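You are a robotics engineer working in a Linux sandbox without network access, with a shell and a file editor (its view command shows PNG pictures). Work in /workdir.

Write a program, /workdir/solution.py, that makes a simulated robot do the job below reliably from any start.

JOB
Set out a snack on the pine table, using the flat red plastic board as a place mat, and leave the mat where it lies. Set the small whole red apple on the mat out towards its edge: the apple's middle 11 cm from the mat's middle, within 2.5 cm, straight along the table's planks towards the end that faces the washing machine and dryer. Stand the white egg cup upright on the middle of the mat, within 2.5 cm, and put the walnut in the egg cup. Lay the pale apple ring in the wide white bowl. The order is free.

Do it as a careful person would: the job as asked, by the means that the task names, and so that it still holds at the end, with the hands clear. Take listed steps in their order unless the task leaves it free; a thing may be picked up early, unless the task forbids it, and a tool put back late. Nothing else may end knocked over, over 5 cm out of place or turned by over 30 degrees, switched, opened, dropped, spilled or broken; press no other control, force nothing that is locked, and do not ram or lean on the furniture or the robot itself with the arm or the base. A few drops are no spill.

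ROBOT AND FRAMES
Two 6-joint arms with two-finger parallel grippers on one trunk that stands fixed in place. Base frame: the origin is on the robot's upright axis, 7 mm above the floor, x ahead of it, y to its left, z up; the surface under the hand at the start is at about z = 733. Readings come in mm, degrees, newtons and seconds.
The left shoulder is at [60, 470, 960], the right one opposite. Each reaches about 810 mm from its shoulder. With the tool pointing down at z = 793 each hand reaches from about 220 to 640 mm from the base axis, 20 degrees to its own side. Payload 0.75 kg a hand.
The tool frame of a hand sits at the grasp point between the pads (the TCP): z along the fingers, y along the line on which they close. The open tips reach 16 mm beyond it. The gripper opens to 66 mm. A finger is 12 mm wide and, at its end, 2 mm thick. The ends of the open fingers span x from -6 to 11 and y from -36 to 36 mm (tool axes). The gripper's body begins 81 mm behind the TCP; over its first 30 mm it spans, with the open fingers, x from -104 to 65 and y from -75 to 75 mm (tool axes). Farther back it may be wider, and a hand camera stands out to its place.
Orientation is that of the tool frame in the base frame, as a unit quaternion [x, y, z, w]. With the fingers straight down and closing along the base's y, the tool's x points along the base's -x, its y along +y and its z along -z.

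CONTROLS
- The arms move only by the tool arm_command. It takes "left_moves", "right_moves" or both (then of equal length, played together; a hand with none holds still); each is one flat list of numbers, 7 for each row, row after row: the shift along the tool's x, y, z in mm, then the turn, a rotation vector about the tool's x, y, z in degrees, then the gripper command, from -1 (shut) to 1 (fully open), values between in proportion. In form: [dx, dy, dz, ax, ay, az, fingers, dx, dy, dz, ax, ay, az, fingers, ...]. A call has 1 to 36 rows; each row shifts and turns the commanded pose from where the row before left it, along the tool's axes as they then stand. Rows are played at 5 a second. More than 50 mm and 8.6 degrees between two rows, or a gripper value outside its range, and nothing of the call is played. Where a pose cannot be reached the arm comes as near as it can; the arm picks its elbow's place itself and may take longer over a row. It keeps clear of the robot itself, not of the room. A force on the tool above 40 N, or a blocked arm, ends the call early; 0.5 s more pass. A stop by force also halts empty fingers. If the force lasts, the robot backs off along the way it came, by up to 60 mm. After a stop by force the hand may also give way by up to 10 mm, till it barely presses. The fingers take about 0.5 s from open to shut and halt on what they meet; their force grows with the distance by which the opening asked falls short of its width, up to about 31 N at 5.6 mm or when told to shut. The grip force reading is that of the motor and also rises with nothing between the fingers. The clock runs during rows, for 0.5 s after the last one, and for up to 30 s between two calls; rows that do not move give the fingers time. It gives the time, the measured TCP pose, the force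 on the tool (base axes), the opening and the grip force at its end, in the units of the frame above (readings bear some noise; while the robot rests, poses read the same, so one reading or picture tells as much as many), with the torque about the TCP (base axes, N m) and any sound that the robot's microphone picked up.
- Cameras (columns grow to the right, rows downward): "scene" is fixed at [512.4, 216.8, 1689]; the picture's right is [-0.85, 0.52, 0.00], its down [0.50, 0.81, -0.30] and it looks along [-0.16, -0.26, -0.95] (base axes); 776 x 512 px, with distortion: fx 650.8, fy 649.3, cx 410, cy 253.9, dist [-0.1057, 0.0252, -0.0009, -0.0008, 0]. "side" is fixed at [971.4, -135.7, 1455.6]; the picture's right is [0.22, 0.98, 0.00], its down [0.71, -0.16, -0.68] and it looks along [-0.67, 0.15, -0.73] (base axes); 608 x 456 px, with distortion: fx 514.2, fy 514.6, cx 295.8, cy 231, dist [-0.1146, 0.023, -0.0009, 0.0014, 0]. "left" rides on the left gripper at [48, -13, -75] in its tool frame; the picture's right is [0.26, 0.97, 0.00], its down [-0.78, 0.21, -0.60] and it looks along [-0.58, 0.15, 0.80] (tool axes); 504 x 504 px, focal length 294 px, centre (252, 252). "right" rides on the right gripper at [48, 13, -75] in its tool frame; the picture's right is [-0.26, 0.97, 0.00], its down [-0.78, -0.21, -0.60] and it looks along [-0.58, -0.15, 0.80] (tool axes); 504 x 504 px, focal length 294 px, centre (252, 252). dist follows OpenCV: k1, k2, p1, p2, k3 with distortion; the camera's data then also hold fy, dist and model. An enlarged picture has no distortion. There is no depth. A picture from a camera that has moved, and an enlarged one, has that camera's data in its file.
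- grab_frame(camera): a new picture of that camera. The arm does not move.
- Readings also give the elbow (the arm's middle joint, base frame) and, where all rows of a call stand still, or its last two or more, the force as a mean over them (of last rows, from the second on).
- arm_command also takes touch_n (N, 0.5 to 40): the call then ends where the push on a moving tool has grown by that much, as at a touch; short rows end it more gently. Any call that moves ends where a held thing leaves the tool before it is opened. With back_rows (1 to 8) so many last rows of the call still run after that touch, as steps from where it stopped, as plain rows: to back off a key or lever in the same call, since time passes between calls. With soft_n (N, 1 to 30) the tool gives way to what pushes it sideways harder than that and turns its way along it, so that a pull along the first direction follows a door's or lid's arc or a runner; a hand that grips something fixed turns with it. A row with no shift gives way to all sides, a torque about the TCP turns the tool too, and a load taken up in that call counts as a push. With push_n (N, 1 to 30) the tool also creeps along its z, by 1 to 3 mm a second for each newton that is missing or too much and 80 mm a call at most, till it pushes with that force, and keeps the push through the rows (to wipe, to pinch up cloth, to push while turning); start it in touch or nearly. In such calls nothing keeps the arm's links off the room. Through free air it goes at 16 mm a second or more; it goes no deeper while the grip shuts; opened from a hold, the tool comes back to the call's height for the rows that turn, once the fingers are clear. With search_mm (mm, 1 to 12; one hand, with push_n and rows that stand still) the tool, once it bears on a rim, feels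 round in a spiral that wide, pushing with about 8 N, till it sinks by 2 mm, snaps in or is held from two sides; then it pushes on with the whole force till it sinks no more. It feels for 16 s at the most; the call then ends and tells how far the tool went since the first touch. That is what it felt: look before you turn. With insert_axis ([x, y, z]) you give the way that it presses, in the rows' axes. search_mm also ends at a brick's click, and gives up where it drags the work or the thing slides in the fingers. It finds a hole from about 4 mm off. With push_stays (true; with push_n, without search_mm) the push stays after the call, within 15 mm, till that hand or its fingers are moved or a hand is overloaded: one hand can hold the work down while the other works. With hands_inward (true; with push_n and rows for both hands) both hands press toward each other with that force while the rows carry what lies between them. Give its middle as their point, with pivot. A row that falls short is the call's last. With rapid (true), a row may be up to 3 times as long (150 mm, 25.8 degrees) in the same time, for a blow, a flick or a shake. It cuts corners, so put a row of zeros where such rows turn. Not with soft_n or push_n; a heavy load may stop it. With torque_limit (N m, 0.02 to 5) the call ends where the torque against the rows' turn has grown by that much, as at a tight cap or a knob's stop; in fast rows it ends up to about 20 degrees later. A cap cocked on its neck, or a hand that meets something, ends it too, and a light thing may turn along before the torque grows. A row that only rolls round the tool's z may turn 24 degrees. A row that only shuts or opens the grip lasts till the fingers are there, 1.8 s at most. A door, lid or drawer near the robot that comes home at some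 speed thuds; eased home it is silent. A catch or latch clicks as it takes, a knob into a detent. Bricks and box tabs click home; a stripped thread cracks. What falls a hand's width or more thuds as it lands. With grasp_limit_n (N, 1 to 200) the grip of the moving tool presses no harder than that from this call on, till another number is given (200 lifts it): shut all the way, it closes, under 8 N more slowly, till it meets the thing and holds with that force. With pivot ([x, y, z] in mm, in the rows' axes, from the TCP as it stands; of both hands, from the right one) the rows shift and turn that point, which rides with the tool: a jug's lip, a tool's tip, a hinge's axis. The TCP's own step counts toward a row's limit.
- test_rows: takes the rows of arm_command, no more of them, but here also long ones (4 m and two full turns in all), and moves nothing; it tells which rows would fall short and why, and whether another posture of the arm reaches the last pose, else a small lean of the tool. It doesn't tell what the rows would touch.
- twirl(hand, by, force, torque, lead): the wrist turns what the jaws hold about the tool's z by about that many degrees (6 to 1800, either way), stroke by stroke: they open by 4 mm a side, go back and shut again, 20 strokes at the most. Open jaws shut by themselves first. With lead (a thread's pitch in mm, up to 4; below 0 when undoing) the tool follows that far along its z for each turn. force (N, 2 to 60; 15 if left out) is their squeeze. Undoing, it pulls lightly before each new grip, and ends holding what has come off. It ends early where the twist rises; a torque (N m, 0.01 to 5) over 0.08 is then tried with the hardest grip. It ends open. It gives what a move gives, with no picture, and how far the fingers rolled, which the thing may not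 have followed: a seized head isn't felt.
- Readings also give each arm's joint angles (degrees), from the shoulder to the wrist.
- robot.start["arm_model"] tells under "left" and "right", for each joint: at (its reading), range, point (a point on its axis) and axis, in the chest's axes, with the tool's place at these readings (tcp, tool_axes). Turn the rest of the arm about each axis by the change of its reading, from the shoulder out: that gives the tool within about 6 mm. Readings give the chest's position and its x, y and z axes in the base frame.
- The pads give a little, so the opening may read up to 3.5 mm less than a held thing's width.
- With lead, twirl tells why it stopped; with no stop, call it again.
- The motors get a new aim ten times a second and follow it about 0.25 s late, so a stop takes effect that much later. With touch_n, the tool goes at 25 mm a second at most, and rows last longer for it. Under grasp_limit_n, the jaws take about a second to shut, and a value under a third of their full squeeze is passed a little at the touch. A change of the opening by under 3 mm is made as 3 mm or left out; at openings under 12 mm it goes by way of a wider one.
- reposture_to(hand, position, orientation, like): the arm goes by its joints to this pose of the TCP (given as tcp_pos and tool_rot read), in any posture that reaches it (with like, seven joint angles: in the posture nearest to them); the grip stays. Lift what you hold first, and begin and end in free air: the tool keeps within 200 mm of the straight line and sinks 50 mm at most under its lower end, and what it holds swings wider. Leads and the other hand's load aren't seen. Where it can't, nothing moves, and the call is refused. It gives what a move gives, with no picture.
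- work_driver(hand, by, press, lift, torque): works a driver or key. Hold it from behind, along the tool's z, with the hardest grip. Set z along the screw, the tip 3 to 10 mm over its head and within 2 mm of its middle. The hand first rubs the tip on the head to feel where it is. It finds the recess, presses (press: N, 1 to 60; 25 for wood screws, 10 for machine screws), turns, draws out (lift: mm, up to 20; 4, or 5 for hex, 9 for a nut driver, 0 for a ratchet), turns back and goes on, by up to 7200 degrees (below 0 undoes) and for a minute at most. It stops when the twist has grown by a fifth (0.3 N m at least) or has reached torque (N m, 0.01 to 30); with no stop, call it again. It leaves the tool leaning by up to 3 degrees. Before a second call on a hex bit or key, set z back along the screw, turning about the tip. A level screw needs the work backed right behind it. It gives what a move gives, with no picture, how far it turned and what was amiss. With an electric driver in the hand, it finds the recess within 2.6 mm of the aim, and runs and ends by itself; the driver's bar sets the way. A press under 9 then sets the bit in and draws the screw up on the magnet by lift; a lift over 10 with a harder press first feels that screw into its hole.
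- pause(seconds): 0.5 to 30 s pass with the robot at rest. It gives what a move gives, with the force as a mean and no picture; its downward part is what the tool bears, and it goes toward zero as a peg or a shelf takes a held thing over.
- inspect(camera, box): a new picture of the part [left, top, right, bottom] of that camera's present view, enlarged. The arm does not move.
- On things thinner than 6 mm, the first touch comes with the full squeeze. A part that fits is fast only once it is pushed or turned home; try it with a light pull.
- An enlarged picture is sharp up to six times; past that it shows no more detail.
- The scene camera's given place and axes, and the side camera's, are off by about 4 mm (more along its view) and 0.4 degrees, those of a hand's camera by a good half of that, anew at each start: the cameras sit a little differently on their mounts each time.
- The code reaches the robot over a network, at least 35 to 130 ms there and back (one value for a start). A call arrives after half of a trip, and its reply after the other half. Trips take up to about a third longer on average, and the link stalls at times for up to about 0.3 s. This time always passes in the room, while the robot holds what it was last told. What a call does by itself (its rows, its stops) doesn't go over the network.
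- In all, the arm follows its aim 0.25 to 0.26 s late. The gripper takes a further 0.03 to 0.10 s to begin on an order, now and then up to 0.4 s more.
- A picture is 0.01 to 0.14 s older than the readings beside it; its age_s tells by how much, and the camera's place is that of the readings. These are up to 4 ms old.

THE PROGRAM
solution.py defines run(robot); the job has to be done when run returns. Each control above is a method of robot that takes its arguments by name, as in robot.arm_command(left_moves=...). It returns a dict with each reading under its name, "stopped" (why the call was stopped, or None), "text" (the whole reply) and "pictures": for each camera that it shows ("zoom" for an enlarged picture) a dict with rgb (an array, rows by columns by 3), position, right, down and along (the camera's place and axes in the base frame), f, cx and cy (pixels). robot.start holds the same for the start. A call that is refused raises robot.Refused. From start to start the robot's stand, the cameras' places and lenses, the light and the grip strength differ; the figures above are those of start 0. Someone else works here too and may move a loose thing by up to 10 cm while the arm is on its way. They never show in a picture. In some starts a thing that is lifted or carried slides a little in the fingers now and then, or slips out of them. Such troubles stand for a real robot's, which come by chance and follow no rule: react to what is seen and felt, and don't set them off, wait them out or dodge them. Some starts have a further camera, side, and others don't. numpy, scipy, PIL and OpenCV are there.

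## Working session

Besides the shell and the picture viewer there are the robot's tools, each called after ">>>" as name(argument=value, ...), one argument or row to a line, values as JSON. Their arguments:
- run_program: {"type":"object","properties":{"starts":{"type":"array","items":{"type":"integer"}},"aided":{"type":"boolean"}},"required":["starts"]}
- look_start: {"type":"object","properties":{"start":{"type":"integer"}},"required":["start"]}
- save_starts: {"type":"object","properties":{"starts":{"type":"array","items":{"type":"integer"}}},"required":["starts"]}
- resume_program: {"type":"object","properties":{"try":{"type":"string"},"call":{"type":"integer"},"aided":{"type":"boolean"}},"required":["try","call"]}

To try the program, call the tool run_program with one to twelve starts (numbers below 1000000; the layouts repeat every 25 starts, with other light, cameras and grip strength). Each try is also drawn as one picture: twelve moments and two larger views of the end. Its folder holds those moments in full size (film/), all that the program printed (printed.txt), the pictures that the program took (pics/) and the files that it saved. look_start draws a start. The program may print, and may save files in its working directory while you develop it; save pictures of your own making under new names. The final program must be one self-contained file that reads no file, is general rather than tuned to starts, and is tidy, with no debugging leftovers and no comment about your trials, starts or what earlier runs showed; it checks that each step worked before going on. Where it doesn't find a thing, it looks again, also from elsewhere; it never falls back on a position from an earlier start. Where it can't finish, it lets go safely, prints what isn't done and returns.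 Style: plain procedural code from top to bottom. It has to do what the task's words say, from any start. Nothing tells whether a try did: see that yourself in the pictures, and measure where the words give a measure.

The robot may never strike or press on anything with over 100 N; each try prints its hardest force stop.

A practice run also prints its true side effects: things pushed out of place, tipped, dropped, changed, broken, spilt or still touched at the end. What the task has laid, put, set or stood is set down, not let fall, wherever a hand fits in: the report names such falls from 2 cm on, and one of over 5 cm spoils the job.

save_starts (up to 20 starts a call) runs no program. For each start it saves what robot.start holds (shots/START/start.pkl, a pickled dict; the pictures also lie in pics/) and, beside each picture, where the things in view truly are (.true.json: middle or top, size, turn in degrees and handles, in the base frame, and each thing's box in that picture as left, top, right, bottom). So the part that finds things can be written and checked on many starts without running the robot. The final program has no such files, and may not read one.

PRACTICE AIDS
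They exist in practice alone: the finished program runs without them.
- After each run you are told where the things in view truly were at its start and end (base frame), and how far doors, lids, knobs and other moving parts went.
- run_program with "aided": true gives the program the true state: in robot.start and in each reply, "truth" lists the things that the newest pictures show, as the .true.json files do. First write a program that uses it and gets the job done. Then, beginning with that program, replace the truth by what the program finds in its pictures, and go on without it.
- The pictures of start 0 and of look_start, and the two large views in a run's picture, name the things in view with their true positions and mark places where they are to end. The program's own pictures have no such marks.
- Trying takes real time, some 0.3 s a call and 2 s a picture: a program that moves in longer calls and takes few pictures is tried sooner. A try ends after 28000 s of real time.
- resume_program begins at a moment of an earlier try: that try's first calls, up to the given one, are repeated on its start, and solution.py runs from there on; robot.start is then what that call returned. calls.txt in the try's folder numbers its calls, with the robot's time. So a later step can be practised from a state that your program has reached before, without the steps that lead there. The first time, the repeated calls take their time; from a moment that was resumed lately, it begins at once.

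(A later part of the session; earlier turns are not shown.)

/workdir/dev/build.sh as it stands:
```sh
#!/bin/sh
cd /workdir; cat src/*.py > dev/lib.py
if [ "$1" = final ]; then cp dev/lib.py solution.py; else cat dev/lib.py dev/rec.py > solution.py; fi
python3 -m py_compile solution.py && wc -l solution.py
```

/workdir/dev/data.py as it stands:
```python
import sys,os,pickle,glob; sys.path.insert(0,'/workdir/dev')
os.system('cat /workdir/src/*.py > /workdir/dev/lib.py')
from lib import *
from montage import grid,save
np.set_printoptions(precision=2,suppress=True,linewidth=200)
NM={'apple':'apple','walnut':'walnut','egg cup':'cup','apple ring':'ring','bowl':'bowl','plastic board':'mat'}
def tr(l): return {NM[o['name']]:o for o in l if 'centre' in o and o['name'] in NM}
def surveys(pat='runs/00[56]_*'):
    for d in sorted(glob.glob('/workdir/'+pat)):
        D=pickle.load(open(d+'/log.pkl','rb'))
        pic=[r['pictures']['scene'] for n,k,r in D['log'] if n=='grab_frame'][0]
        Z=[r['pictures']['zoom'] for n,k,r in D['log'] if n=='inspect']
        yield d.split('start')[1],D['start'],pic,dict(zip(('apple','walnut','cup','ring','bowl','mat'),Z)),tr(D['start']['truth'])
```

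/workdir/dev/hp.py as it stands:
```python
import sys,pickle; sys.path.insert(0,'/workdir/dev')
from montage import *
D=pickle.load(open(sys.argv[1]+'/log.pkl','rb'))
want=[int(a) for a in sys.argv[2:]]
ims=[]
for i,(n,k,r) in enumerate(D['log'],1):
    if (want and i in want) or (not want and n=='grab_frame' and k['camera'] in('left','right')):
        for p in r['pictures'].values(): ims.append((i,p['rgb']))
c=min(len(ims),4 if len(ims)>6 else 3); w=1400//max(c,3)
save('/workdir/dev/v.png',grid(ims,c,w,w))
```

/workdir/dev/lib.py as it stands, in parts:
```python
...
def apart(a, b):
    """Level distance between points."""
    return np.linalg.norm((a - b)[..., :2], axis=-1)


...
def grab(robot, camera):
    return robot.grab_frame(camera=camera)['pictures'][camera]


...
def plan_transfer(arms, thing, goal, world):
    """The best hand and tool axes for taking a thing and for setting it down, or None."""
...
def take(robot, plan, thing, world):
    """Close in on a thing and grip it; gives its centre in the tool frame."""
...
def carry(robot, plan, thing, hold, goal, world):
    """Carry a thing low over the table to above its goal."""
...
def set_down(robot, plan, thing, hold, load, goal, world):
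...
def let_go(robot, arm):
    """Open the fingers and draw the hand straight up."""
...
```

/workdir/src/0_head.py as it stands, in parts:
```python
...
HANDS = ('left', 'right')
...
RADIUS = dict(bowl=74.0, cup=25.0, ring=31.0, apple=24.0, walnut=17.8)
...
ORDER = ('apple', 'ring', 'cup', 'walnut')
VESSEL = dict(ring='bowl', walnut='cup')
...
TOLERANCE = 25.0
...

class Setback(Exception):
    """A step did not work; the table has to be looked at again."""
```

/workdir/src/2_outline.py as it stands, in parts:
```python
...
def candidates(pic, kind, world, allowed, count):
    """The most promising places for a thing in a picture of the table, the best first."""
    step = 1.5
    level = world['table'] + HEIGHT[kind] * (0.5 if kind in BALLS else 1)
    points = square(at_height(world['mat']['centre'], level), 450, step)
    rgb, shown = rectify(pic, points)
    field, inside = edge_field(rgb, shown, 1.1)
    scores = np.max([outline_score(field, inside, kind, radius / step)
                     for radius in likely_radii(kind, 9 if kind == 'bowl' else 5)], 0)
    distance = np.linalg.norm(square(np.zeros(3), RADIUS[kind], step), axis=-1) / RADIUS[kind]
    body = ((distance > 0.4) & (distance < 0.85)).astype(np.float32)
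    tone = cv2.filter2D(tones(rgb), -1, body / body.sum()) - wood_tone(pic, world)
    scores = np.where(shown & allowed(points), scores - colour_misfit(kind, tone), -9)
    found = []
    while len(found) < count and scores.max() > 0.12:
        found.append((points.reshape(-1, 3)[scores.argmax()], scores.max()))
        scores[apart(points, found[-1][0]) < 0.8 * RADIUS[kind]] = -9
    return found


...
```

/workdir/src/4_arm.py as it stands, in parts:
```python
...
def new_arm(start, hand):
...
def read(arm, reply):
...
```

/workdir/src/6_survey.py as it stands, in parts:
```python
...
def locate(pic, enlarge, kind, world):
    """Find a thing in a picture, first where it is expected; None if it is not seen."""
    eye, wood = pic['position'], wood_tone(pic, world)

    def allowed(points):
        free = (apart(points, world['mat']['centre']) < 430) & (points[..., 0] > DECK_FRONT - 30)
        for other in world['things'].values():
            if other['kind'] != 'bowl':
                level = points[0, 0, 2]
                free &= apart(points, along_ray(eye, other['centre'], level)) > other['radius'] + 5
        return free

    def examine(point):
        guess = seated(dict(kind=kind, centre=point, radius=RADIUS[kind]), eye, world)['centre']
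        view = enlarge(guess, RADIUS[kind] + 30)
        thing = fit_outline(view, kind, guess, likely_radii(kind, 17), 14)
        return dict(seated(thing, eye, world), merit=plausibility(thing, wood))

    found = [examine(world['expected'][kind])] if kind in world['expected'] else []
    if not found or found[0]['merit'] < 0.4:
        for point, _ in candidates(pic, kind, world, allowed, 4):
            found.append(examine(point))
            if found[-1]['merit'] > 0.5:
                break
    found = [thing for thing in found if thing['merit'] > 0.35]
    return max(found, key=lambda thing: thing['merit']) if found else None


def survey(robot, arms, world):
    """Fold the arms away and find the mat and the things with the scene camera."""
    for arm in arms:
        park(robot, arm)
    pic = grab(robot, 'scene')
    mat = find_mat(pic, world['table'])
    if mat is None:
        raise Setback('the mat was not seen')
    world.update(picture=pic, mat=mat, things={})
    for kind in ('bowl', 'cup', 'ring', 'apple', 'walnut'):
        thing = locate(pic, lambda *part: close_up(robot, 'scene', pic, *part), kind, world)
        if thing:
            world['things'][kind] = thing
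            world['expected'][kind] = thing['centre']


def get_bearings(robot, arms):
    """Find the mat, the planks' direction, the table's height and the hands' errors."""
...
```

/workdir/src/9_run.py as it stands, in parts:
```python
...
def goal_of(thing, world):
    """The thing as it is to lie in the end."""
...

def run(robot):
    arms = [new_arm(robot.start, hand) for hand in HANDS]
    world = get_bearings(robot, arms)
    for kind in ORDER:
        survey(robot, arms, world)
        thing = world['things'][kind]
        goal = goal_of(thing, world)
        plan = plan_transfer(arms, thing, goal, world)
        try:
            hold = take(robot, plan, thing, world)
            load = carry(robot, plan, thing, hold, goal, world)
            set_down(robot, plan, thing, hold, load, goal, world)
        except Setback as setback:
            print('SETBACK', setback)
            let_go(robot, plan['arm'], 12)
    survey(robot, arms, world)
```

View /workdir/dev/v.png

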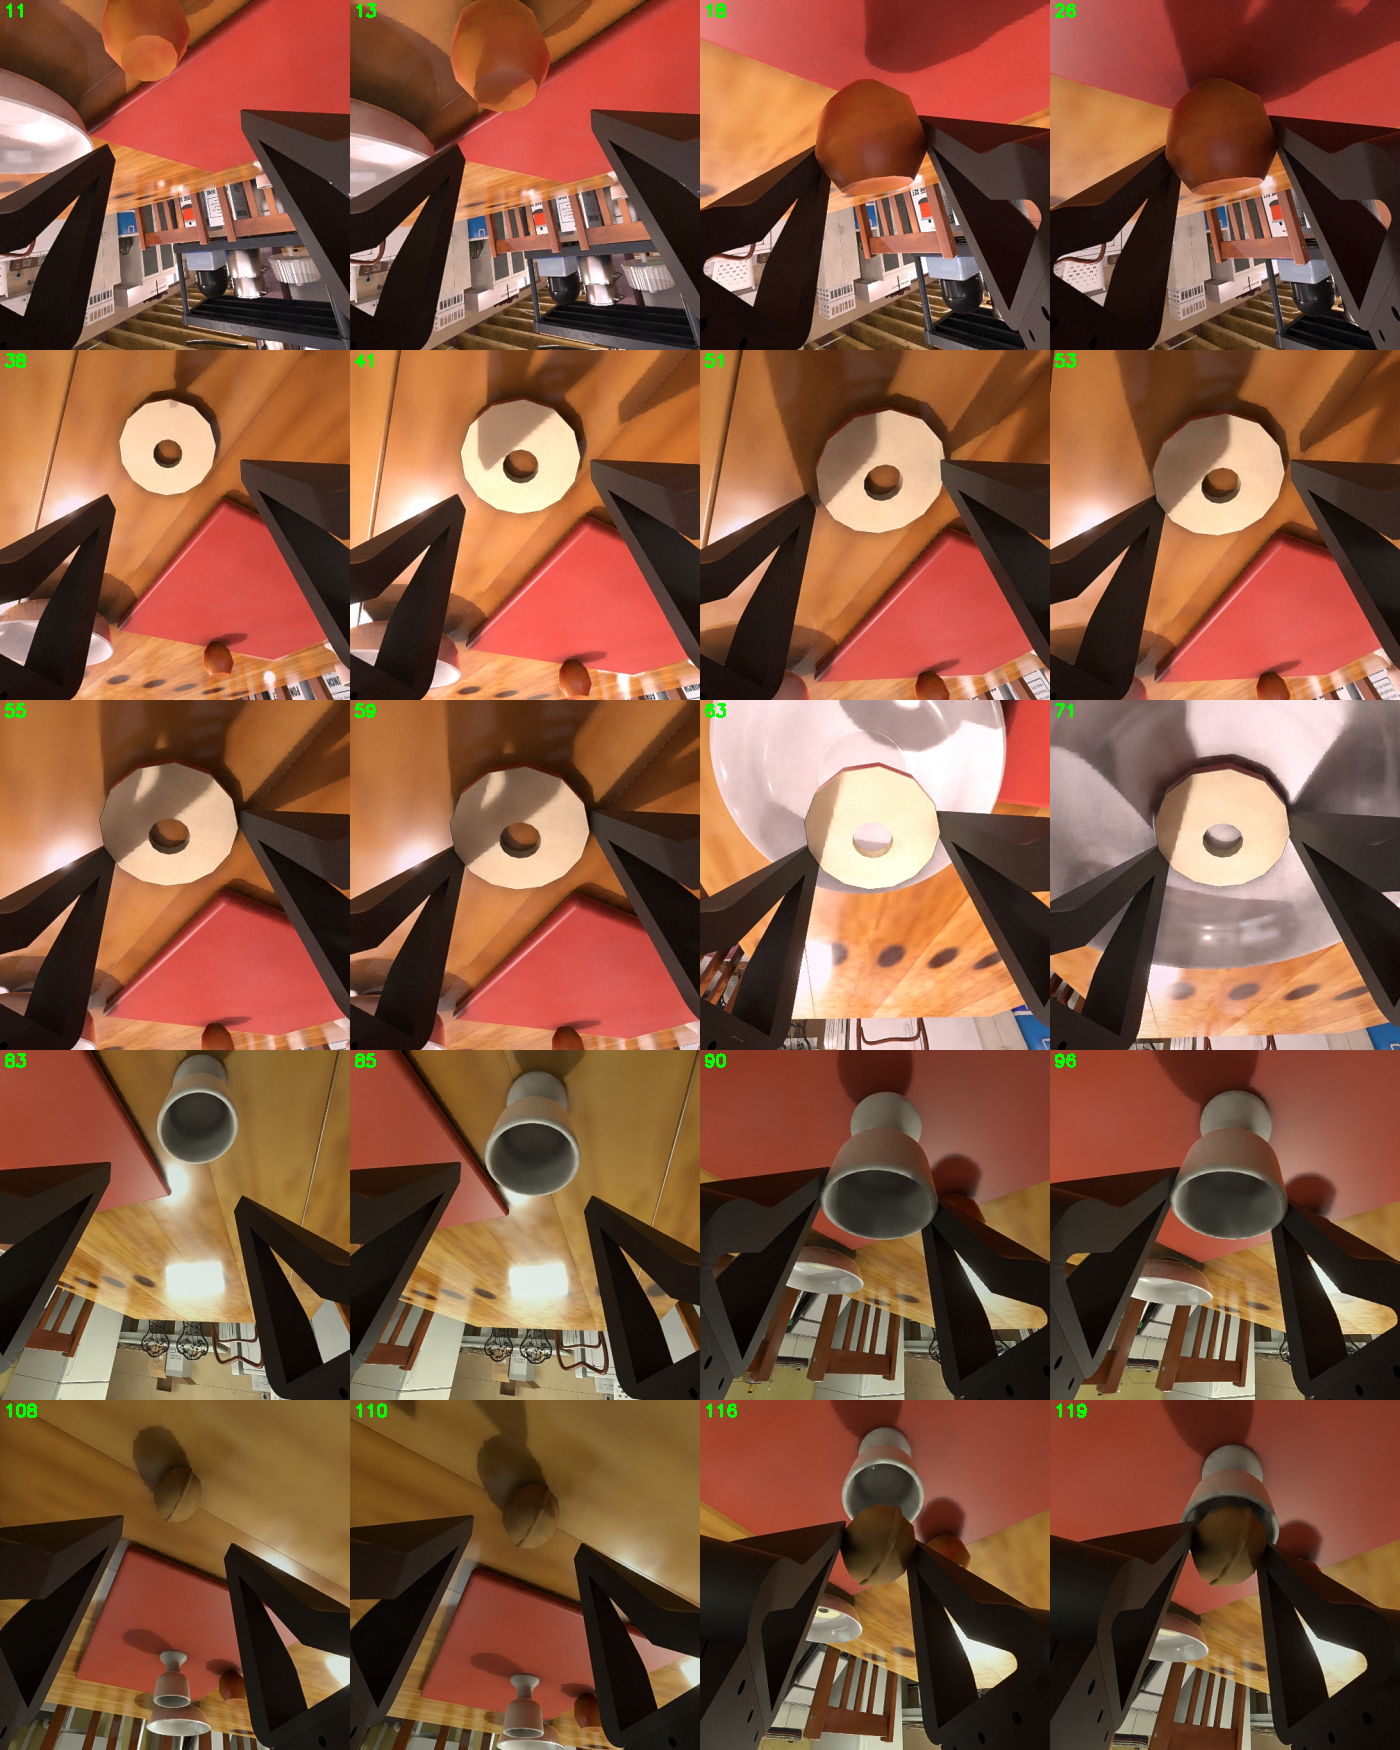

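```bash
cd /workdir && python3 - <<'E'
p='src/0_head.py'; s=open(p).read()
s=s.replace("""

class Setback""","""LEAST_MERIT = dict(bowl=0.45, cup=0.5, ring=0.45, apple=0.38, walnut=0.36)


class Setback""")
open(p,'w').write(s)
p='src/6_survey.py'; s=open(p).read()
a=s.index("    found = [examine(world['expected']"); b=s.index("def survey")
s=s[:a]+'''    def places():
        if kind in world['expected']:
            yield world['expected'][kind]
        if VESSEL.get(kind) in world['things']:
            yield goal_of(dict(kind=kind, radius=RADIUS[kind]), world)['centre']
        yield from candidates(pic, kind, world, allowed, 5)

    best = None
    for point in places():
        thing = examine(point)
        if thing['merit'] > (best['merit'] if best else LEAST_MERIT[kind]):
            best = thing
            if best['merit'] > LEAST_MERIT[kind] + 0.1:
                break
    return best


'''+s[b:]
open(p,'w').write(s)
p='src/2_outline.py'; s=open(p).read()
s=s.replace("found.append((points.reshape(-1, 3)[scores.argmax()], scores.max()))","found.append(points.reshape(-1, 3)[scores.argmax()])").replace("found[-1][0])","found[-1])")
open(p,'w').write(s)
p='src/9_run.py'; s=open(p).read()
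s=s[:s.index("def run(")]+'''def in_place(kind, world, tolerance):
    thing = world['things'].get(kind)
    if thing is None:
        return False
    if kind in VESSEL:
        return thing['seat'] == VESSEL[kind]
    return thing['seat'] == 'mat' and apart(thing['centre'], goal_of(thing, world)['centre']) < tolerance


def transfer(robot, arms, kind, world):
    """Bring one thing to its place."""
    for needed in (kind, VESSEL.get(kind, kind)):
        if needed not in world['things']:
            raise Setback(f'the {needed} was not seen')
    thing = world['things'][kind]
    goal = goal_of(thing, world)
    plan = plan_transfer(arms, thing, goal, world)
    if plan is None:
        raise Setback(f'no hand reaches both the {kind} and its place')
    try:
        hold = take(robot, plan, thing, world)
        load = carry(robot, plan, thing, hold, goal, world)
        set_down(robot, plan, thing, hold, load, goal, world)
    except Setback:
        grab(robot, plan['arm']['hand'])
        let_go(robot, plan['arm'])
        raise


def run(robot):
    arms = [new_arm(robot.start, hand) for hand in HANDS]
    world = get_bearings(robot, arms)
    tries = dict.fromkeys(ORDER, 0)
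    while True:
        survey(robot, arms, world)
        open_steps = [kind for kind in ORDER if not in_place(kind, world, 17) and tries[kind] < 4]
        if not open_steps:
            break
        tries[open_steps[0]] += 1
        try:
            transfer(robot, arms, open_steps[0], world)
        except Setback as setback:
            print(f'Setback with the {open_steps[0]}: {setback}')
    for kind in ORDER:
        if not in_place(kind, world, TOLERANCE):
            print(f'Not done: the {kind} is not seen in its place.')
'''
open(p,'w').write(s)
E
dev/build.sh
```

```text
1103 solution.py
```

>>> run_program(
  starts=[1,4,7,12,14,3],
  aided=true,
)

```text
start 1: the program ran to its end; ended at 201 s after 133 calls; force stops 0; side effects: none; picture: runs/010_start1/film.png
truly, at the start (base frame, mm): apple middle [385.0, -215.0, 773.0], turned -91.0 degrees; plastic board middle [408.0, -5.0, 754.0], turned -91.0 degrees; egg cup middle [441.0, 225.0, 779.0], turned -91.0 degrees; walnut middle [301.0, 226.0, 765.0], turned -91.0 degrees; egg cup top [441.0, 225.0, 780.0], turned -91.0 degrees; apple ring middle [265.0, -223.0, 751.0], turned -91.0 degrees; white bowl top [535.0, -246.0, 755.0], turned -91.0 degrees; bowl middle [535.0, -246.0, 772.0], turned -91.0 degrees
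truly, at the end (base frame, mm): apple middle [514.0, -1.0, 785.0], turned -124.0 degrees; plastic board middle [408.0, -5.0, 754.0], turned -91.0 degrees; egg cup middle [411.0, -7.0, 791.0], turned -118.0 degrees; walnut middle [412.0, -7.0, 810.0], turned -68.0 degrees; egg cup top [411.0, -7.0, 792.0], turned -118.0 degrees; apple ring middle [536.0, -245.0, 758.0], turned -109.0 degrees; white bowl top [535.0, -246.0, 755.0], turned -91.0 degrees

start 4: the program ran to its end; ended at 225 s after 145 calls; force stops 0; side effects: none; picture: runs/010_start4/film.png
truly, at the start (base frame, mm): apple middle [479.0, 435.0, 755.0], turned -92.0 degrees; plastic board middle [507.0, 644.0, 740.0], turned -92.0 degrees; egg cup middle [546.0, 872.0, 765.0], turned -92.0 degrees; walnut middle [406.0, 878.0, 750.0], turned -92.0 degrees; egg cup top [546.0, 872.0, 765.0], turned -92.0 degrees; apple ring middle [358.0, 430.0, 737.0], turned -92.0 degrees; white bowl top [627.0, 399.0, 741.0], turned -92.0 degrees; bowl middle [627.0, 399.0, 757.0], turned -92.0 degrees
truly, at the end (base frame, mm): apple middle [619.0, 638.0, 767.0], turned -111.0 degrees; plastic board middle [507.0, 644.0, 740.0], turned -92.0 degrees; egg cup middle [506.0, 638.0, 777.0], turned -142.0 degrees; walnut middle [505.0, 638.0, 794.0], turned -131.0 degrees; egg cup top [506.0, 638.0, 777.0], turned -142.0 degrees; apple ring middle [626.0, 396.0, 744.0], turned -89.0 degrees; white bowl top [628.0, 397.0, 741.0], turned -91.0 degrees

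start 7: the program ran to its end; ended at 227 s after 158 calls; force stops 0; side effects: none; picture: runs/010_start7/film.png
truly, at the start (base frame, mm): apple middle [390.0, -247.0, 760.0], turned -88.0 degrees; plastic board middle [402.0, -37.0, 742.0], turned -88.0 degrees; egg cup middle [423.0, 194.0, 767.0], turned -88.0 degrees; walnut middle [283.0, 189.0, 753.0], turned -88.0 degrees; egg cup top [423.0, 194.0, 767.0], turned -88.0 degrees; apple ring middle [271.0, -262.0, 739.0], turned -88.0 degrees; white bowl top [541.0, -272.0, 743.0], turned -88.0 degrees; bowl middle [541.0, -272.0, 759.0], turned -88.0 degrees
truly, at the end (base frame, mm): apple middle [390.0, -247.0, 760.0], turned -88.0 degrees; plastic board middle [402.0, -37.0, 742.0], turned -88.0 degrees; egg cup middle [402.0, -39.0, 779.0], turned -137.0 degrees; walnut middle [399.0, -38.0, 797.0], turned -104.0 degrees; egg cup top [402.0, -39.0, 779.0], turned -137.0 degrees; apple ring middle [543.0, -272.0, 746.0], turned -98.0 degrees; white bowl top [541.0, -272.0, 743.0], turned -88.0 degrees
Setback with the apple: the apple is no longer where it was seen
Setback with the apple: the apple is no longer where it was seen
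Setback with the apple: the apple is no longer where it was seen
Setback with the apple: the apple is no longer where it was seen
Not done: the apple is not seen in its place.

start 12: the program ran to its end; ended at 233 s after 145 calls; force stops 0; side effects: none; picture: runs/010_start12/film.png
truly, at the start (base frame, mm): apple middle [496.0, 372.0, 761.0], turned -96.0 degrees; plastic board middle [537.0, 579.0, 745.0], turned -96.0 degrees; egg cup middle [591.0, 804.0, 770.0], turned -96.0 degrees; walnut middle [451.0, 819.0, 756.0], turned -96.0 degrees; egg cup top [591.0, 804.0, 770.0], turned -96.0 degrees; apple ring middle [376.0, 374.0, 742.0], turned -96.0 degrees; white bowl top [642.0, 327.0, 746.0], turned -96.0 degrees; bowl middle [642.0, 327.0, 763.0], turned -96.0 degrees
truly, at the end (base frame, mm): apple middle [645.0, 562.0, 773.0], turned -14.0 degrees; plastic board middle [537.0, 579.0, 745.0], turned -96.0 degrees; egg cup middle [537.0, 581.0, 782.0], turned -135.0 degrees; walnut middle [537.0, 580.0, 799.0], turned -155.0 degrees; egg cup top [537.0, 581.0, 782.0], turned -135.0 degrees; apple ring middle [642.0, 327.0, 749.0], turned -87.0 degrees; white bowl top [642.0, 327.0, 746.0], turned -96.0 degrees

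start 14: the program ran to its end; ended at 215 s after 134 calls; force stops 0; side effects: none; picture: runs/010_start14/film.png
truly, at the start (base frame, mm): apple middle [376.0, -348.0, 768.0], turned -88.0 degrees; plastic board middle [387.0, -137.0, 751.0], turned -88.0 degrees; egg cup middle [407.0, 94.0, 776.0], turned -88.0 degrees; walnut middle [268.0, 88.0, 761.0], turned -88.0 degrees; egg cup top [407.0, 94.0, 776.0], turned -88.0 degrees; apple ring middle [256.0, -362.0, 748.0], turned -88.0 degrees; white bowl top [527.0, -371.0, 752.0], turned -88.0 degrees; bowl middle [527.0, -371.0, 768.0], turned -88.0 degrees
truly, at the end (base frame, mm): apple middle [490.0, -134.0, 780.0], turned -103.0 degrees; plastic board middle [387.0, -137.0, 751.0], turned -88.0 degrees; egg cup middle [381.0, -151.0, 788.0], turned -69.0 degrees; walnut middle [379.0, -151.0, 805.0], turned -159.0 degrees; egg cup top [381.0, -151.0, 788.0], turned -69.0 degrees; apple ring middle [523.0, -371.0, 755.0], turned -102.0 degrees; white bowl top [527.0, -371.0, 752.0], turned -88.0 degrees

start 3: the program ran to its end; ended at 190 s after 125 calls; force stops 0; side effects: none; picture: runs/010_start3/film.png
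truly, at the start (base frame, mm): apple middle [402.0, -205.0, 765.0], turned -83.0 degrees; plastic board middle [397.0, 6.0, 747.0], turned -83.0 degrees; egg cup middle [400.0, 238.0, 772.0], turned -83.0 degrees; walnut middle [261.0, 222.0, 758.0], turned -83.0 degrees; egg cup top [400.0, 238.0, 772.0], turned -83.0 degrees; apple ring middle [284.0, -229.0, 744.0], turned -83.0 degrees; white bowl top [555.0, -217.0, 748.0], turned -83.0 degrees; bowl middle [555.0, -217.0, 765.0], turned -83.0 degrees
truly, at the end (base frame, mm): apple middle [510.0, 11.0, 777.0], turned -115.0 degrees; plastic board middle [397.0, 6.0, 747.0], turned -83.0 degrees; egg cup middle [395.0, 2.0, 784.0], turned -96.0 degrees; walnut middle [395.0, 1.0, 801.0], turned -27.0 degrees; egg cup top [395.0, 2.0, 784.0], turned -96.0 degrees; apple ring middle [553.0, -218.0, 751.0], turned -105.0 degrees; white bowl top [555.0, -217.0, 748.0], turned -83.0 degrees
```

```bash
cd /workdir; ls runs | tail -7; cat runs/010_start4/m.txt | head -5 | cut -c1-300; du -sh runs; df -h . | tail -1
```

```text
009_start0
010_start1
010_start12
010_start14
010_start3
010_start4
010_start7
1.4G	runs
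/dev/vda        252G  2.9G   79G   4% /cat: runs/010_start4/m.txt: No such file or directory
```

```bash
cd /workdir && sed -n '1,36p' runs/010_start7/notes.txt | grep -v "locate\|glide" | cut -c1-170; for s in 1 3 4 7 12 14; do echo "== $s"; grep "touch" runs/010_start$s/notes.txt | cut -c1-200; grep calibrate runs/010_start$s/notes.txt | awk '{printf "%s%s ",substr($3,1,1),substr($4,1,1)}'; echo; grep match runs/010_start$s/notes.txt | awk '{printf "%s ",$3}'; echo; done; python3 dev/hp.py runs/010_start7
```

```text
[3]       match 0.81 [-0.4  2.3  2.3  1.   1.  -0.8]
[3]    calibrate left True [-0.4  2.3  2.3] [-0.2  1.4 -0.8] mount None
[3]       match 0.67 [-2.   4.7  4.3  0.8 -0.4 -1.1]
[3]    calibrate right True [-2.   4.7  4.3] [ 0.2 -0.9 -1.1] mount None
[3]       match 0.81 [-0.3  2.9  0.2  1.   1.  -0.8]
[3]    calibrate left True [-0.3  2.9  0.2] [-0.2  1.4 -0.8] mount None
[3]       match 0.67 [-1.9  4.5  2.4  0.9 -0.3 -1.1]
[3]    calibrate right True [-1.9  4.5  2.4] [ 0.3 -0.9 -1.1] mount None
[3] table 736.7 mat [398.3 -36.6 748.7] planks [100.   -0.9   0. ] true ([402.0, -37.0, 742.0], [330.0, 260.0, 12.0], 'tilt', 0)
[5]    fit bowl sc 0.86 r 74.8/74.0 bulge 0.09 at [ 537.9 -271.8  782.7] d [-0.6  0.6  0. ] tone [5.27, -0.01, 0.03]
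[6]    fit cup sc 0.82 r 25.0/25.0 bulge -0.29 at [420.9 196.2 798.7] d [ 1.2 -1.2  0. ] tone [4.6, 0.02, -0.05]
[7]    fit ring sc 0.25 r 31.0/31.0 bulge 0.01 at [ 537.3 -271.2  749.7] d [0.  0.6 0. ] tone [5.34, -0.01, 0.02]
[8]    fit ring sc 0.85 r 31.7/31.0 bulge -0.00 at [ 267.9 -259.8  742.7] d [-0.6 -0.6  0. ] tone [5.26, 0.02, -0.17]
[9]    fit apple sc 0.55 r 24.8/24.0 bulge -0.06 at [363.9 220.2 759.2] d [-2.5 -0.1  0. ] tone [4.54, 0.44, -0.74]
[10]    fit walnut sc 0.57 r 18.6/17.8 bulge 0.06 at [422.1 195.  784.2] d [ 0.  -0.8 -0.2] tone [4.35, 0.04, -0.08]
[11]    fit walnut sc 0.62 r 17.0/17.8 bulge 0.13 at [282.9 188.7 753.2] d [-0.1  2.5  0.6] tone [4.66, 0.28, -0.57]
[11] PLAN apple ('left', 'yaw -60 pitch 45', 'bearing -40', '->', 'yaw -69 pitch 45', 'bearing -49') goal [506.4 -37.3 772. ]
[13]       match 0.41 [ 0.3  2.3  2.2  0.4  0.9 -0.6]
[13]    calibrate left False [-0.3  2.9  0.2] [-0.2  1.4 -0.8] mount [-0.3 -2.  -0.3]
[13]    fit apple sc 0.22 r 27.3/25.1 bulge -0.00 at [361.4 219.9 760. ] d [ 1.8 -8.   6.2] tone [5.23, 0.49, -0.82]
[13] measure_again SETBACK the apple is no longer where it was seen
[13] take SETBACK the apple is no longer where it was seen
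[20]    fit bowl sc 0.85 r 74.8/74.0 bulge 0.08 at [ 537.3 -271.2  782.7] d [0. 0. 0.] tone [5.27, -0.01, 0.03]
[21]    fit cup sc 0.80 r 25.0/25.0 bulge -0.27 at [422.1 195.  798.7] d [0. 0. 0.] tone [4.53, 0.02, -0.05]
== 1
[27]    touch depth 15.9 796.7/6.4 796.7/7.8 796.7/7.2 796.7/6.5 796.6/8.0 796.6/9.6 tips z [778.7, 778.9]
[51]    touch depth 14.0 775.5/5.2 773.7/5.2 772.3/6.1 770.7/5.5 769.1/7.5 769.1/10.1 769.0/15.2 tips z [745.5, 755.6]
[58]    touch depth 6.0 763.5/12.8 763.4/18.5 763.4/20.1 tips z [744.9, 744.7]
[69]    touch depth 11.5 777.9/5.7 775.9/6.3 774.7/5.6 774.0/5.4 773.6/8.2 773.5/8.2 tips z [753.4, 753.6]
[98]    touch depth 18.3 829.8/5.2 827.5/4.3 826.0/4.9 825.8/5.6 825.6/6.0 825.9/6.3 825.8/5.9 825.7/9.2 tips z [807.8, 807.8]
lT rT lT rT rF rF rF rT rT rT lT lT lF lT lT lF 
0.72 0.58 0.72 0.58 0.39 0.30 0.00 0.68 0.64 0.91 0.59 0.55 0.50 0.71 0.69 0.00 
== 3
[25]    touch depth 15.5 785.9/6.9 785.9/6.4 786.0/7.9 786.0/8.1 785.9/9.9 tips z [772.9, 773.0]
[47]    touch depth 14.0 768.4/4.2 767.1/5.4 765.3/6.4 763.9/6.8 763.3/10.8 763.2/15.9 tips z [742.4, 752.9]
[54]    touch depth 6.0 758.1/8.8 758.0/13.1 758.0/16.9 tips z [742.2, 742.3]
[63]    touch depth 10.9 768.4/5.1 766.1/4.9 765.3/8.7 765.3/8.2 tips z [749.7, 749.6]
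[91]    touch depth 11.3 817.8/3.0 816.2/3.4 815.7/4.3 814.8/5.0 813.4/4.9 812.9/5.2 812.9/6.2 812.5/8.2 tips z [795.1, 795.1]
lT rT lT rT rF rF rF rT rF rT lT lT lF lT lT lF 
0.78 0.71 0.79 0.71 0.30 0.23 0.42 0.63 0.54 0.93 0.57 0.57 0.00 0.59 0.61 0.00 
== 4
[30]    touch depth 13.7 779.0/2.9 779.2/3.8 778.3/4.2 775.6/5.1 775.0/4.5 774.5/5.9 774.3/7.3 774.3/9.1 tips z [759.4, 759.3]
[54]    touch depth 14.0 760.9/6.5 759.5/6.5 758.0/6.5 756.7/6.8 755.4/5.8 755.3/11.3 755.2/16.6 tips z [736.0, 746.3]
[61]    touch depth 6.0 751.2/4.3 751.1/14.0 751.0/13.7 tips z [736.8, 736.7]
[75]    touch depth 12.8 764.8/3.4 762.8/4.5 760.7/4.7 760.6/5.3 759.4/5.2 758.3/6.8 758.3/7.9 758.2/9.3 758.1/12.4 tips z [743.7, 743.9]
[102]    touch depth 9.9 810.8/4.7 810.0/5.0 809.3/4.5 809.0/6.4 808.8/7.0 808.5/8.1 tips z [796.1, 795.7]
lT rF lT rF lT lT lF lT lF lF lT lT lF lT lT lT 
0.79 0.00 0.00 0.00 0.00 0.00 0.00 0.00 0.79 0.00 0.00 0.00 0.00 0.00 0.00 0.00 0.59 0.55 0.00 0.68 0.53 0.00 0.82 0.80 0.06 0.84 0.82 0.61 
== 7
[74]    touch depth 14.0 761.8/1.9 759.7/5.6 758.8/5.9 758.1/7.1 758.0/12.7 tips z [740.3, 750.2]
[81]    touch depth 6.0 753.8/3.1 753.5/6.5 753.5/9.9 tips z [740.4, 740.6]
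[94]    touch depth 14.5 767.2/4.9 764.5/4.6 763.3/4.5 762.9/5.2 760.7/5.3 760.6/6.7 760.4/6.8 760.0/8.8 tips z [746.4, 746.3]
[124]    touch depth 16.2 817.3/4.9 815.4/4.1 811.7/4.4 811.2/4.9 810.6/5.6 809.4/5.2 809.2/6.6 809.1/6.7 809.0/7.3 809.0/8.4 tips z [794.0, 794.1]
lT rT lT rT lF lF lF lF rF rF rT lT lT lF lT lF lF 
0.81 0.67 0.81 0.67 0.41 0.35 0.42 0.40 0.55 0.46 0.86 0.74 0.72 0.22 0.58 0.54 0.31 
== 12
[31]    touch depth 10.6 780.8/4.5 779.5/4.9 777.1/4.3 775.9/5.1 774.6/4.7 773.4/6.8 773.3/6.6 773.3/7.2 773.3/8.0 773.3/9.2 773.0/9.2 tips z [755.8, 755.8]
[52]    touch depth 14.0 764.4/4.4 762.6/5.8 761.4/5.4 760.9/8.5 760.9/14.3 tips z [741.8, 752.3]
[59]    touch depth 6.0 755.7/5.7 755.7/8.2 755.6/16.4 tips z [741.5, 741.5]
[73]    touch depth 12.1 768.7/5.1 767.0/4.6 766.0/5.2 764.5/4.8 763.0/6.2 762.3/6.2 762.3/7.6 762.1/8.6 762.0/10.5 tips z [748.1, 748.3]
[104]    touch depth 11.8 815.0/4.4 813.2/4.6 812.0/4.8 811.7/4.8 811.7/5.9 811.5/6.3 810.6/8.4 tips z [799.5, 799.5]
lT rF lT rF lT lT lF lT lT lF lT lT lF lT lT lT 
0.77 0.00 0.00 0.00 0.00 0.00 0.00 0.00 0.77 0.00 0.00 0.00 0.00 0.00 0.00 0.00 0.81 0.79 0.00 0.64 0.56 0.00 0.82 0.77 0.08 0.90 0.88 0.64 
== 14
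[23]    touch depth 9.8 784.4/3.3 784.2/5.0 784.1/6.5 tips z [766.6, 766.3]
[46]    touch depth 14.0 774.2/5.6 772.4/6.4 771.2/6.1 769.4/6.5 767.8/6.3 767.7/12.7 767.6/16.9 tips z [745.9, 755.5]
[53]    touch depth 6.0 763.5/14.4 763.5/17.2 763.5/20.9 tips z [746.6, 746.3]
[63]    touch depth 11.0 773.6/4.2 772.7/4.4 770.5/3.1 770.2/6.9 769.7/10.0 tips z [752.6, 752.7]
[90]    touch depth 15.5 826.1/4.2 825.7/4.6 824.8/5.9 824.8/7.0 tips z [811.6, 811.6]
lT rT lT rT rF rF rF rT rT rT rT rT rF rT rT rF 
0.79 0.71 0.79 0.71 0.53 0.48 0.50 0.77 0.71 0.85 0.82 0.87 -0.05 0.80 0.81 0.49 
```

View /workdir/dev/v.png

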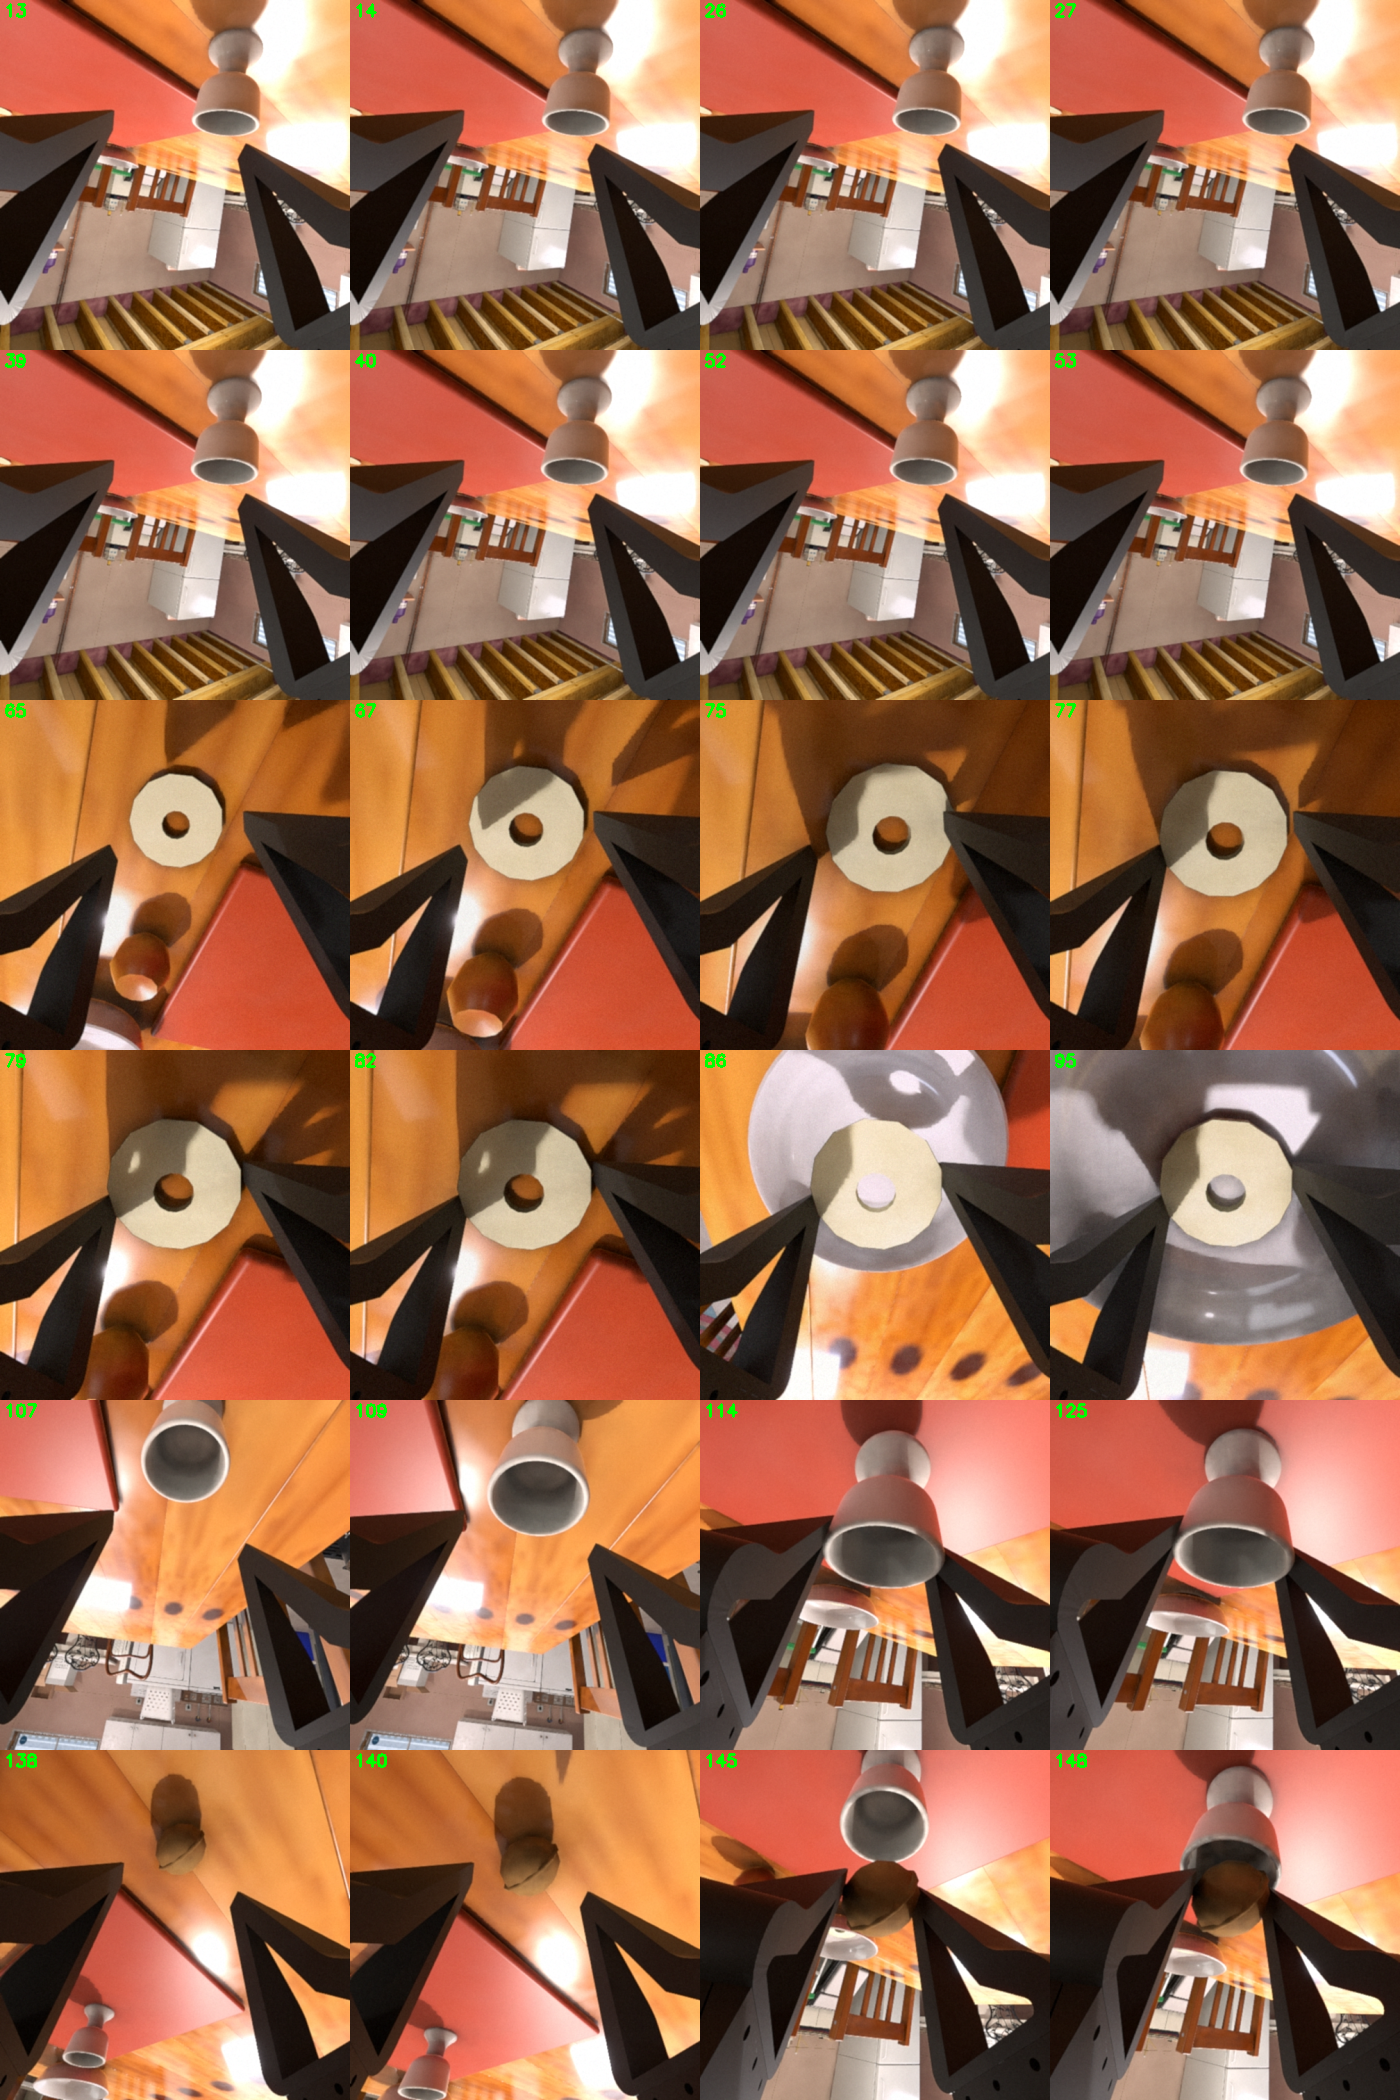

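```bash
cd /workdir && cat > dev/logs.py <<'E'
import sys,pickle,glob; sys.path.insert(0,'/workdir/dev')
from data import *
def logs(*pats):
    for pat in pats:
        for d in sorted(glob.glob('/workdir/runs/'+pat)):
            try: yield d.split('/')[-1],pickle.load(open(d+'/log.pkl','rb'))
            except FileNotFoundError: pass
def truth_at(D,i):
    T=tr(D['start'].get('truth') or [])
    for n,k,r in D['log'][:i]: T.update(tr(r.get('truth') or []))
    return T
E
python3 - <<'E'
import sys; sys.path.insert(0,'/workdir/dev')
from logs import *
for n,D in logs('009*','010*'):
    out=[];prev=D['start']
    for j,(c,k,r) in enumerate(D['log']):
        if c!='arm_command': continue
        h='left' if 'left_moves' in k else 'right'
        dz=r[h+'_tcp_pos'][2]-prev[h+'_tcp_pos'][2]; prev=r
        if dz<-15:
            p=np.array(r[h+'_tcp_pos']); rr=np.hypot(p[0]-60,p[1]-(470 if h=='left' else -470))
            out.append('%s%d:%.1f'%(h[0],rr/10,r[h+'_contact_force'][2]))
    print(n,' '.join(out))
E
for s in 1 3 14; do grep "again apple\|TAKEN apple\|fit apple" runs/010_start$s/notes.txt | head -6 | cut -c1-140; done; grep "cup" runs/010_start14/notes.txt | grep -v "locate\|d \[0. 0. 0" | cut -c1-170
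```

```text
009_start0 l22:2.8 r22:2.5 r43:6.0 r44:6.0 r44:6.3 r33:6.0 r33:6.2 r55:4.9 l44:6.2 l44:6.4 l44:6.3 l58:4.4 l33:5.9 l33:6.8 l34:6.1 l57:5.6 l57:5.7
010_start1 r41:5.5 r41:5.5 r41:5.7 r32:5.6 r32:5.1 r53:5.7 l45:6.4 l45:6.1 l45:5.2 l34:7.4 l34:6.5 l34:6.3 l59:3.4 l59:4.4
010_start12 l22:-6.5 l44:5.7 l45:4.4 l44:6.2 l33:6.8 l32:5.8 l59:5.1 l62:6.1 l62:6.0 l62:4.2 l52:-3.8 l52:5.6 l52:5.6 l52:4.5 l49:5.1
010_start14 r22:-4.5 r34:6.4 r34:5.5 r33:5.7 r22:6.2 r22:5.4 r48:1.2 r47:4.2 r66:5.5 r65:4.4 r65:4.7 r58:4.2 r58:5.6 r58:4.9 r44:5.0
010_start3 r43:5.6 r43:4.2 r42:8.0 r33:6.5 r33:5.6 r55:5.1 l41:6.9 l41:5.6 l41:6.2 l32:7.1 l31:6.8 l31:6.6 l57:6.1 l57:2.3
010_start4 l41:7.3 l41:5.2 l41:5.2 l29:6.9 l30:5.7 l56:3.4 l63:5.6 l63:5.9 l63:4.6 l48:4.7 l53:4.4 l53:5.0 l53:4.6 l53:5.6 l47:4.8 l47:5.2
010_start7 r22:0.2 l39:6.7 l39:6.6 l39:7.2 l39:6.1 r29:5.9 r30:5.9 r52:4.9 l45:6.6 l46:5.6 l46:5.7 l61:0.8 l36:6.7 l36:6.2 l36:6.7 l61:5.5
[9]    fit apple sc 0.58 r 26.5/24.0 bulge 0.06 at [ 388.  -205.3  766.5] d [-0.2 -3.9  1.9] tone [4.78, 0.64, -0.91]
[13]    fit apple sc 0.44 r 28.9/26.8 bulge -0.01 at [ 387.9 -208.9  768.9] d [ 2.8 -3.3 -1.5] tone [4.95, 0.42, -0.99]
[13]    again apple [ 1.5 -6.3  3.4] foot 747.5 true ([385.0, -215.0, 773.0], [54.0, 54.0, 50.0], 'tilt', 0)
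[15]    fit apple sc 0.47 r 27.6/26.8 bulge -0.01 at [ 389.3 -215.2  772.3] d [0. 0. 0.] tone [4.64, 0.44, -1.0]
[15]    again apple [-0.6 -1.4  1.7] foot 749.2 true ([385.0, -215.0, 773.0], [54.0, 54.0, 50.0], 'tilt', 0)
[18] TAKEN apple [3.  0.  0.9]
[9]    fit apple sc 0.83 r 24.8/24.0 bulge 0.04 at [ 405.7 -214.2  762.3] d [0. 0. 0.] tone [4.97, 0.54, -1.07]
[13]    fit apple sc 0.51 r 26.3/25.1 bulge -0.02 at [ 405.9 -214.2  763.1] d [-1.2  1.4  0.5] tone [5.15, 0.63, -1.05]
[13]    again apple [-2.1 -0.8  3.9] foot 743.7 true ([402.0, -205.0, 765.0], [51.0, 51.0, 46.0], 'tilt', 0)
[15]    fit apple sc 0.49 r 25.6/25.1 bulge -0.02 at [ 403.8 -214.9  767. ] d [0.8 0.1 0.3] tone [4.88, 0.68, -1.06]
[15]    again apple [ 0.3 -1.   1.6] foot 745.3 true ([402.0, -205.0, 765.0], [51.0, 51.0, 46.0], 'tilt', 0)
[17] TAKEN apple [2.7 0.  1.5]
[9]    fit apple sc 0.76 r 24.8/24.0 bulge 0.09 at [ 376.3 -333.7  766.3] d [-1.8 -0.4 -0.1] tone [4.91, 0.52, -1.23]
[13]    fit apple sc 0.62 r 25.8/25.1 bulge 0.04 at [ 374.4 -334.3  767.1] d [ 2.6 -2.6  0.2] tone [5.02, 0.45, -1.11]
[13]    again apple [ 1.6 -3.2  3.1] foot 746.8 true ([376.0, -348.0, 768.0], [51.0, 51.0, 46.0], 'tilt', 0)
[15]    fit apple sc 0.59 r 25.1/25.1 bulge -0.12 at [ 376.1 -337.5  770.1] d [-0.1 -0.8 -0.3] tone [4.8, 0.46, -1.12]
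[15]    again apple [-0.3 -1.   0.3] foot 747.1 true ([376.0, -348.0, 768.0], [51.0, 51.0, 46.0], 'tilt', 0)
[17] TAKEN apple [-0.1 -0.   0.1]
[6]    fit cup sc 0.79 r 24.7/25.0 bulge -0.34 at [407.8 107.3 805.8] d [ 0.6 -2.4  0. ] tone [4.77, 0.06, -0.1]
[74] PLAN cup ('right', 'yaw 59 pitch 40', 'bearing 59', '->', 'yaw 76 pitch 40', 'bearing 46') goal [ 385.5 -126.9  817.8]
[76]    fit cup sc 0.65 r 24.5/25.0 bulge -0.36 at [408.4 104.9 805.8] d [ 0.6 -2.4  0. ] tone [4.66, -0.03, -0.06]
[76]    again cup [ 0.9 -2.1 -0.4] foot 743.4 true ([407.0, 94.0, 776.0], [50.0, 50.0, 62.0], 'tilt', 0)
[80]    fit cup sc 0.63 r 24.7/25.0 bulge -0.29 at [409.3 102.8 805.4] d [0.  0.6 0. ] tone [4.61, -0.04, -0.06]
[80]    again cup [0.  0.6 0. ] foot 743.4 true ([407.0, 94.0, 776.0], [50.0, 50.0, 62.0], 'tilt', 0)
[83]    grip cup 47.2 exp 49.4 force 9.3
[83] TAKEN cup [ 2.6 -0.  -2.9]
[84]    grip cup 47.2 exp 49.4 force 9.3
[85]    grip cup 47.2 exp 49.4 force 9.1
[90]    grip cup 47.2 exp 49.4 force 9.3
[94] SET DOWN cup ([382.0, -149.0, 788.0], [50.0, 50.0, 62.0], 'tilt', 0)
[98]    fit cup sc 0.80 r 24.7/25.0 bulge -0.31 at [ 385.5 -126.9  817.8] d [ -4.2 -11.4   0. ] tone [4.7, 0.08, -0.13]
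[113]    fit cup sc 0.58 r 24.5/25.0 bulge -0.16 at [ 381.3 -138.3  817.8] d [ 0.6 -0.6  0. ] tone [4.52, 0.01, -0.13]
[113]    again cup [ 0.9 -0.4 -0.6] foot 755.2 true ([382.0, -149.0, 788.0], [50.0, 50.0, 62.0], 'tilt', 0)
[131]    fit cup sc 0.82 r 24.7/25.0 bulge 0.62 at [ 381.3 -138.3  817.8] d [-1.2 -1.2  0. ] tone [4.5, 0.26, -0.45]
```

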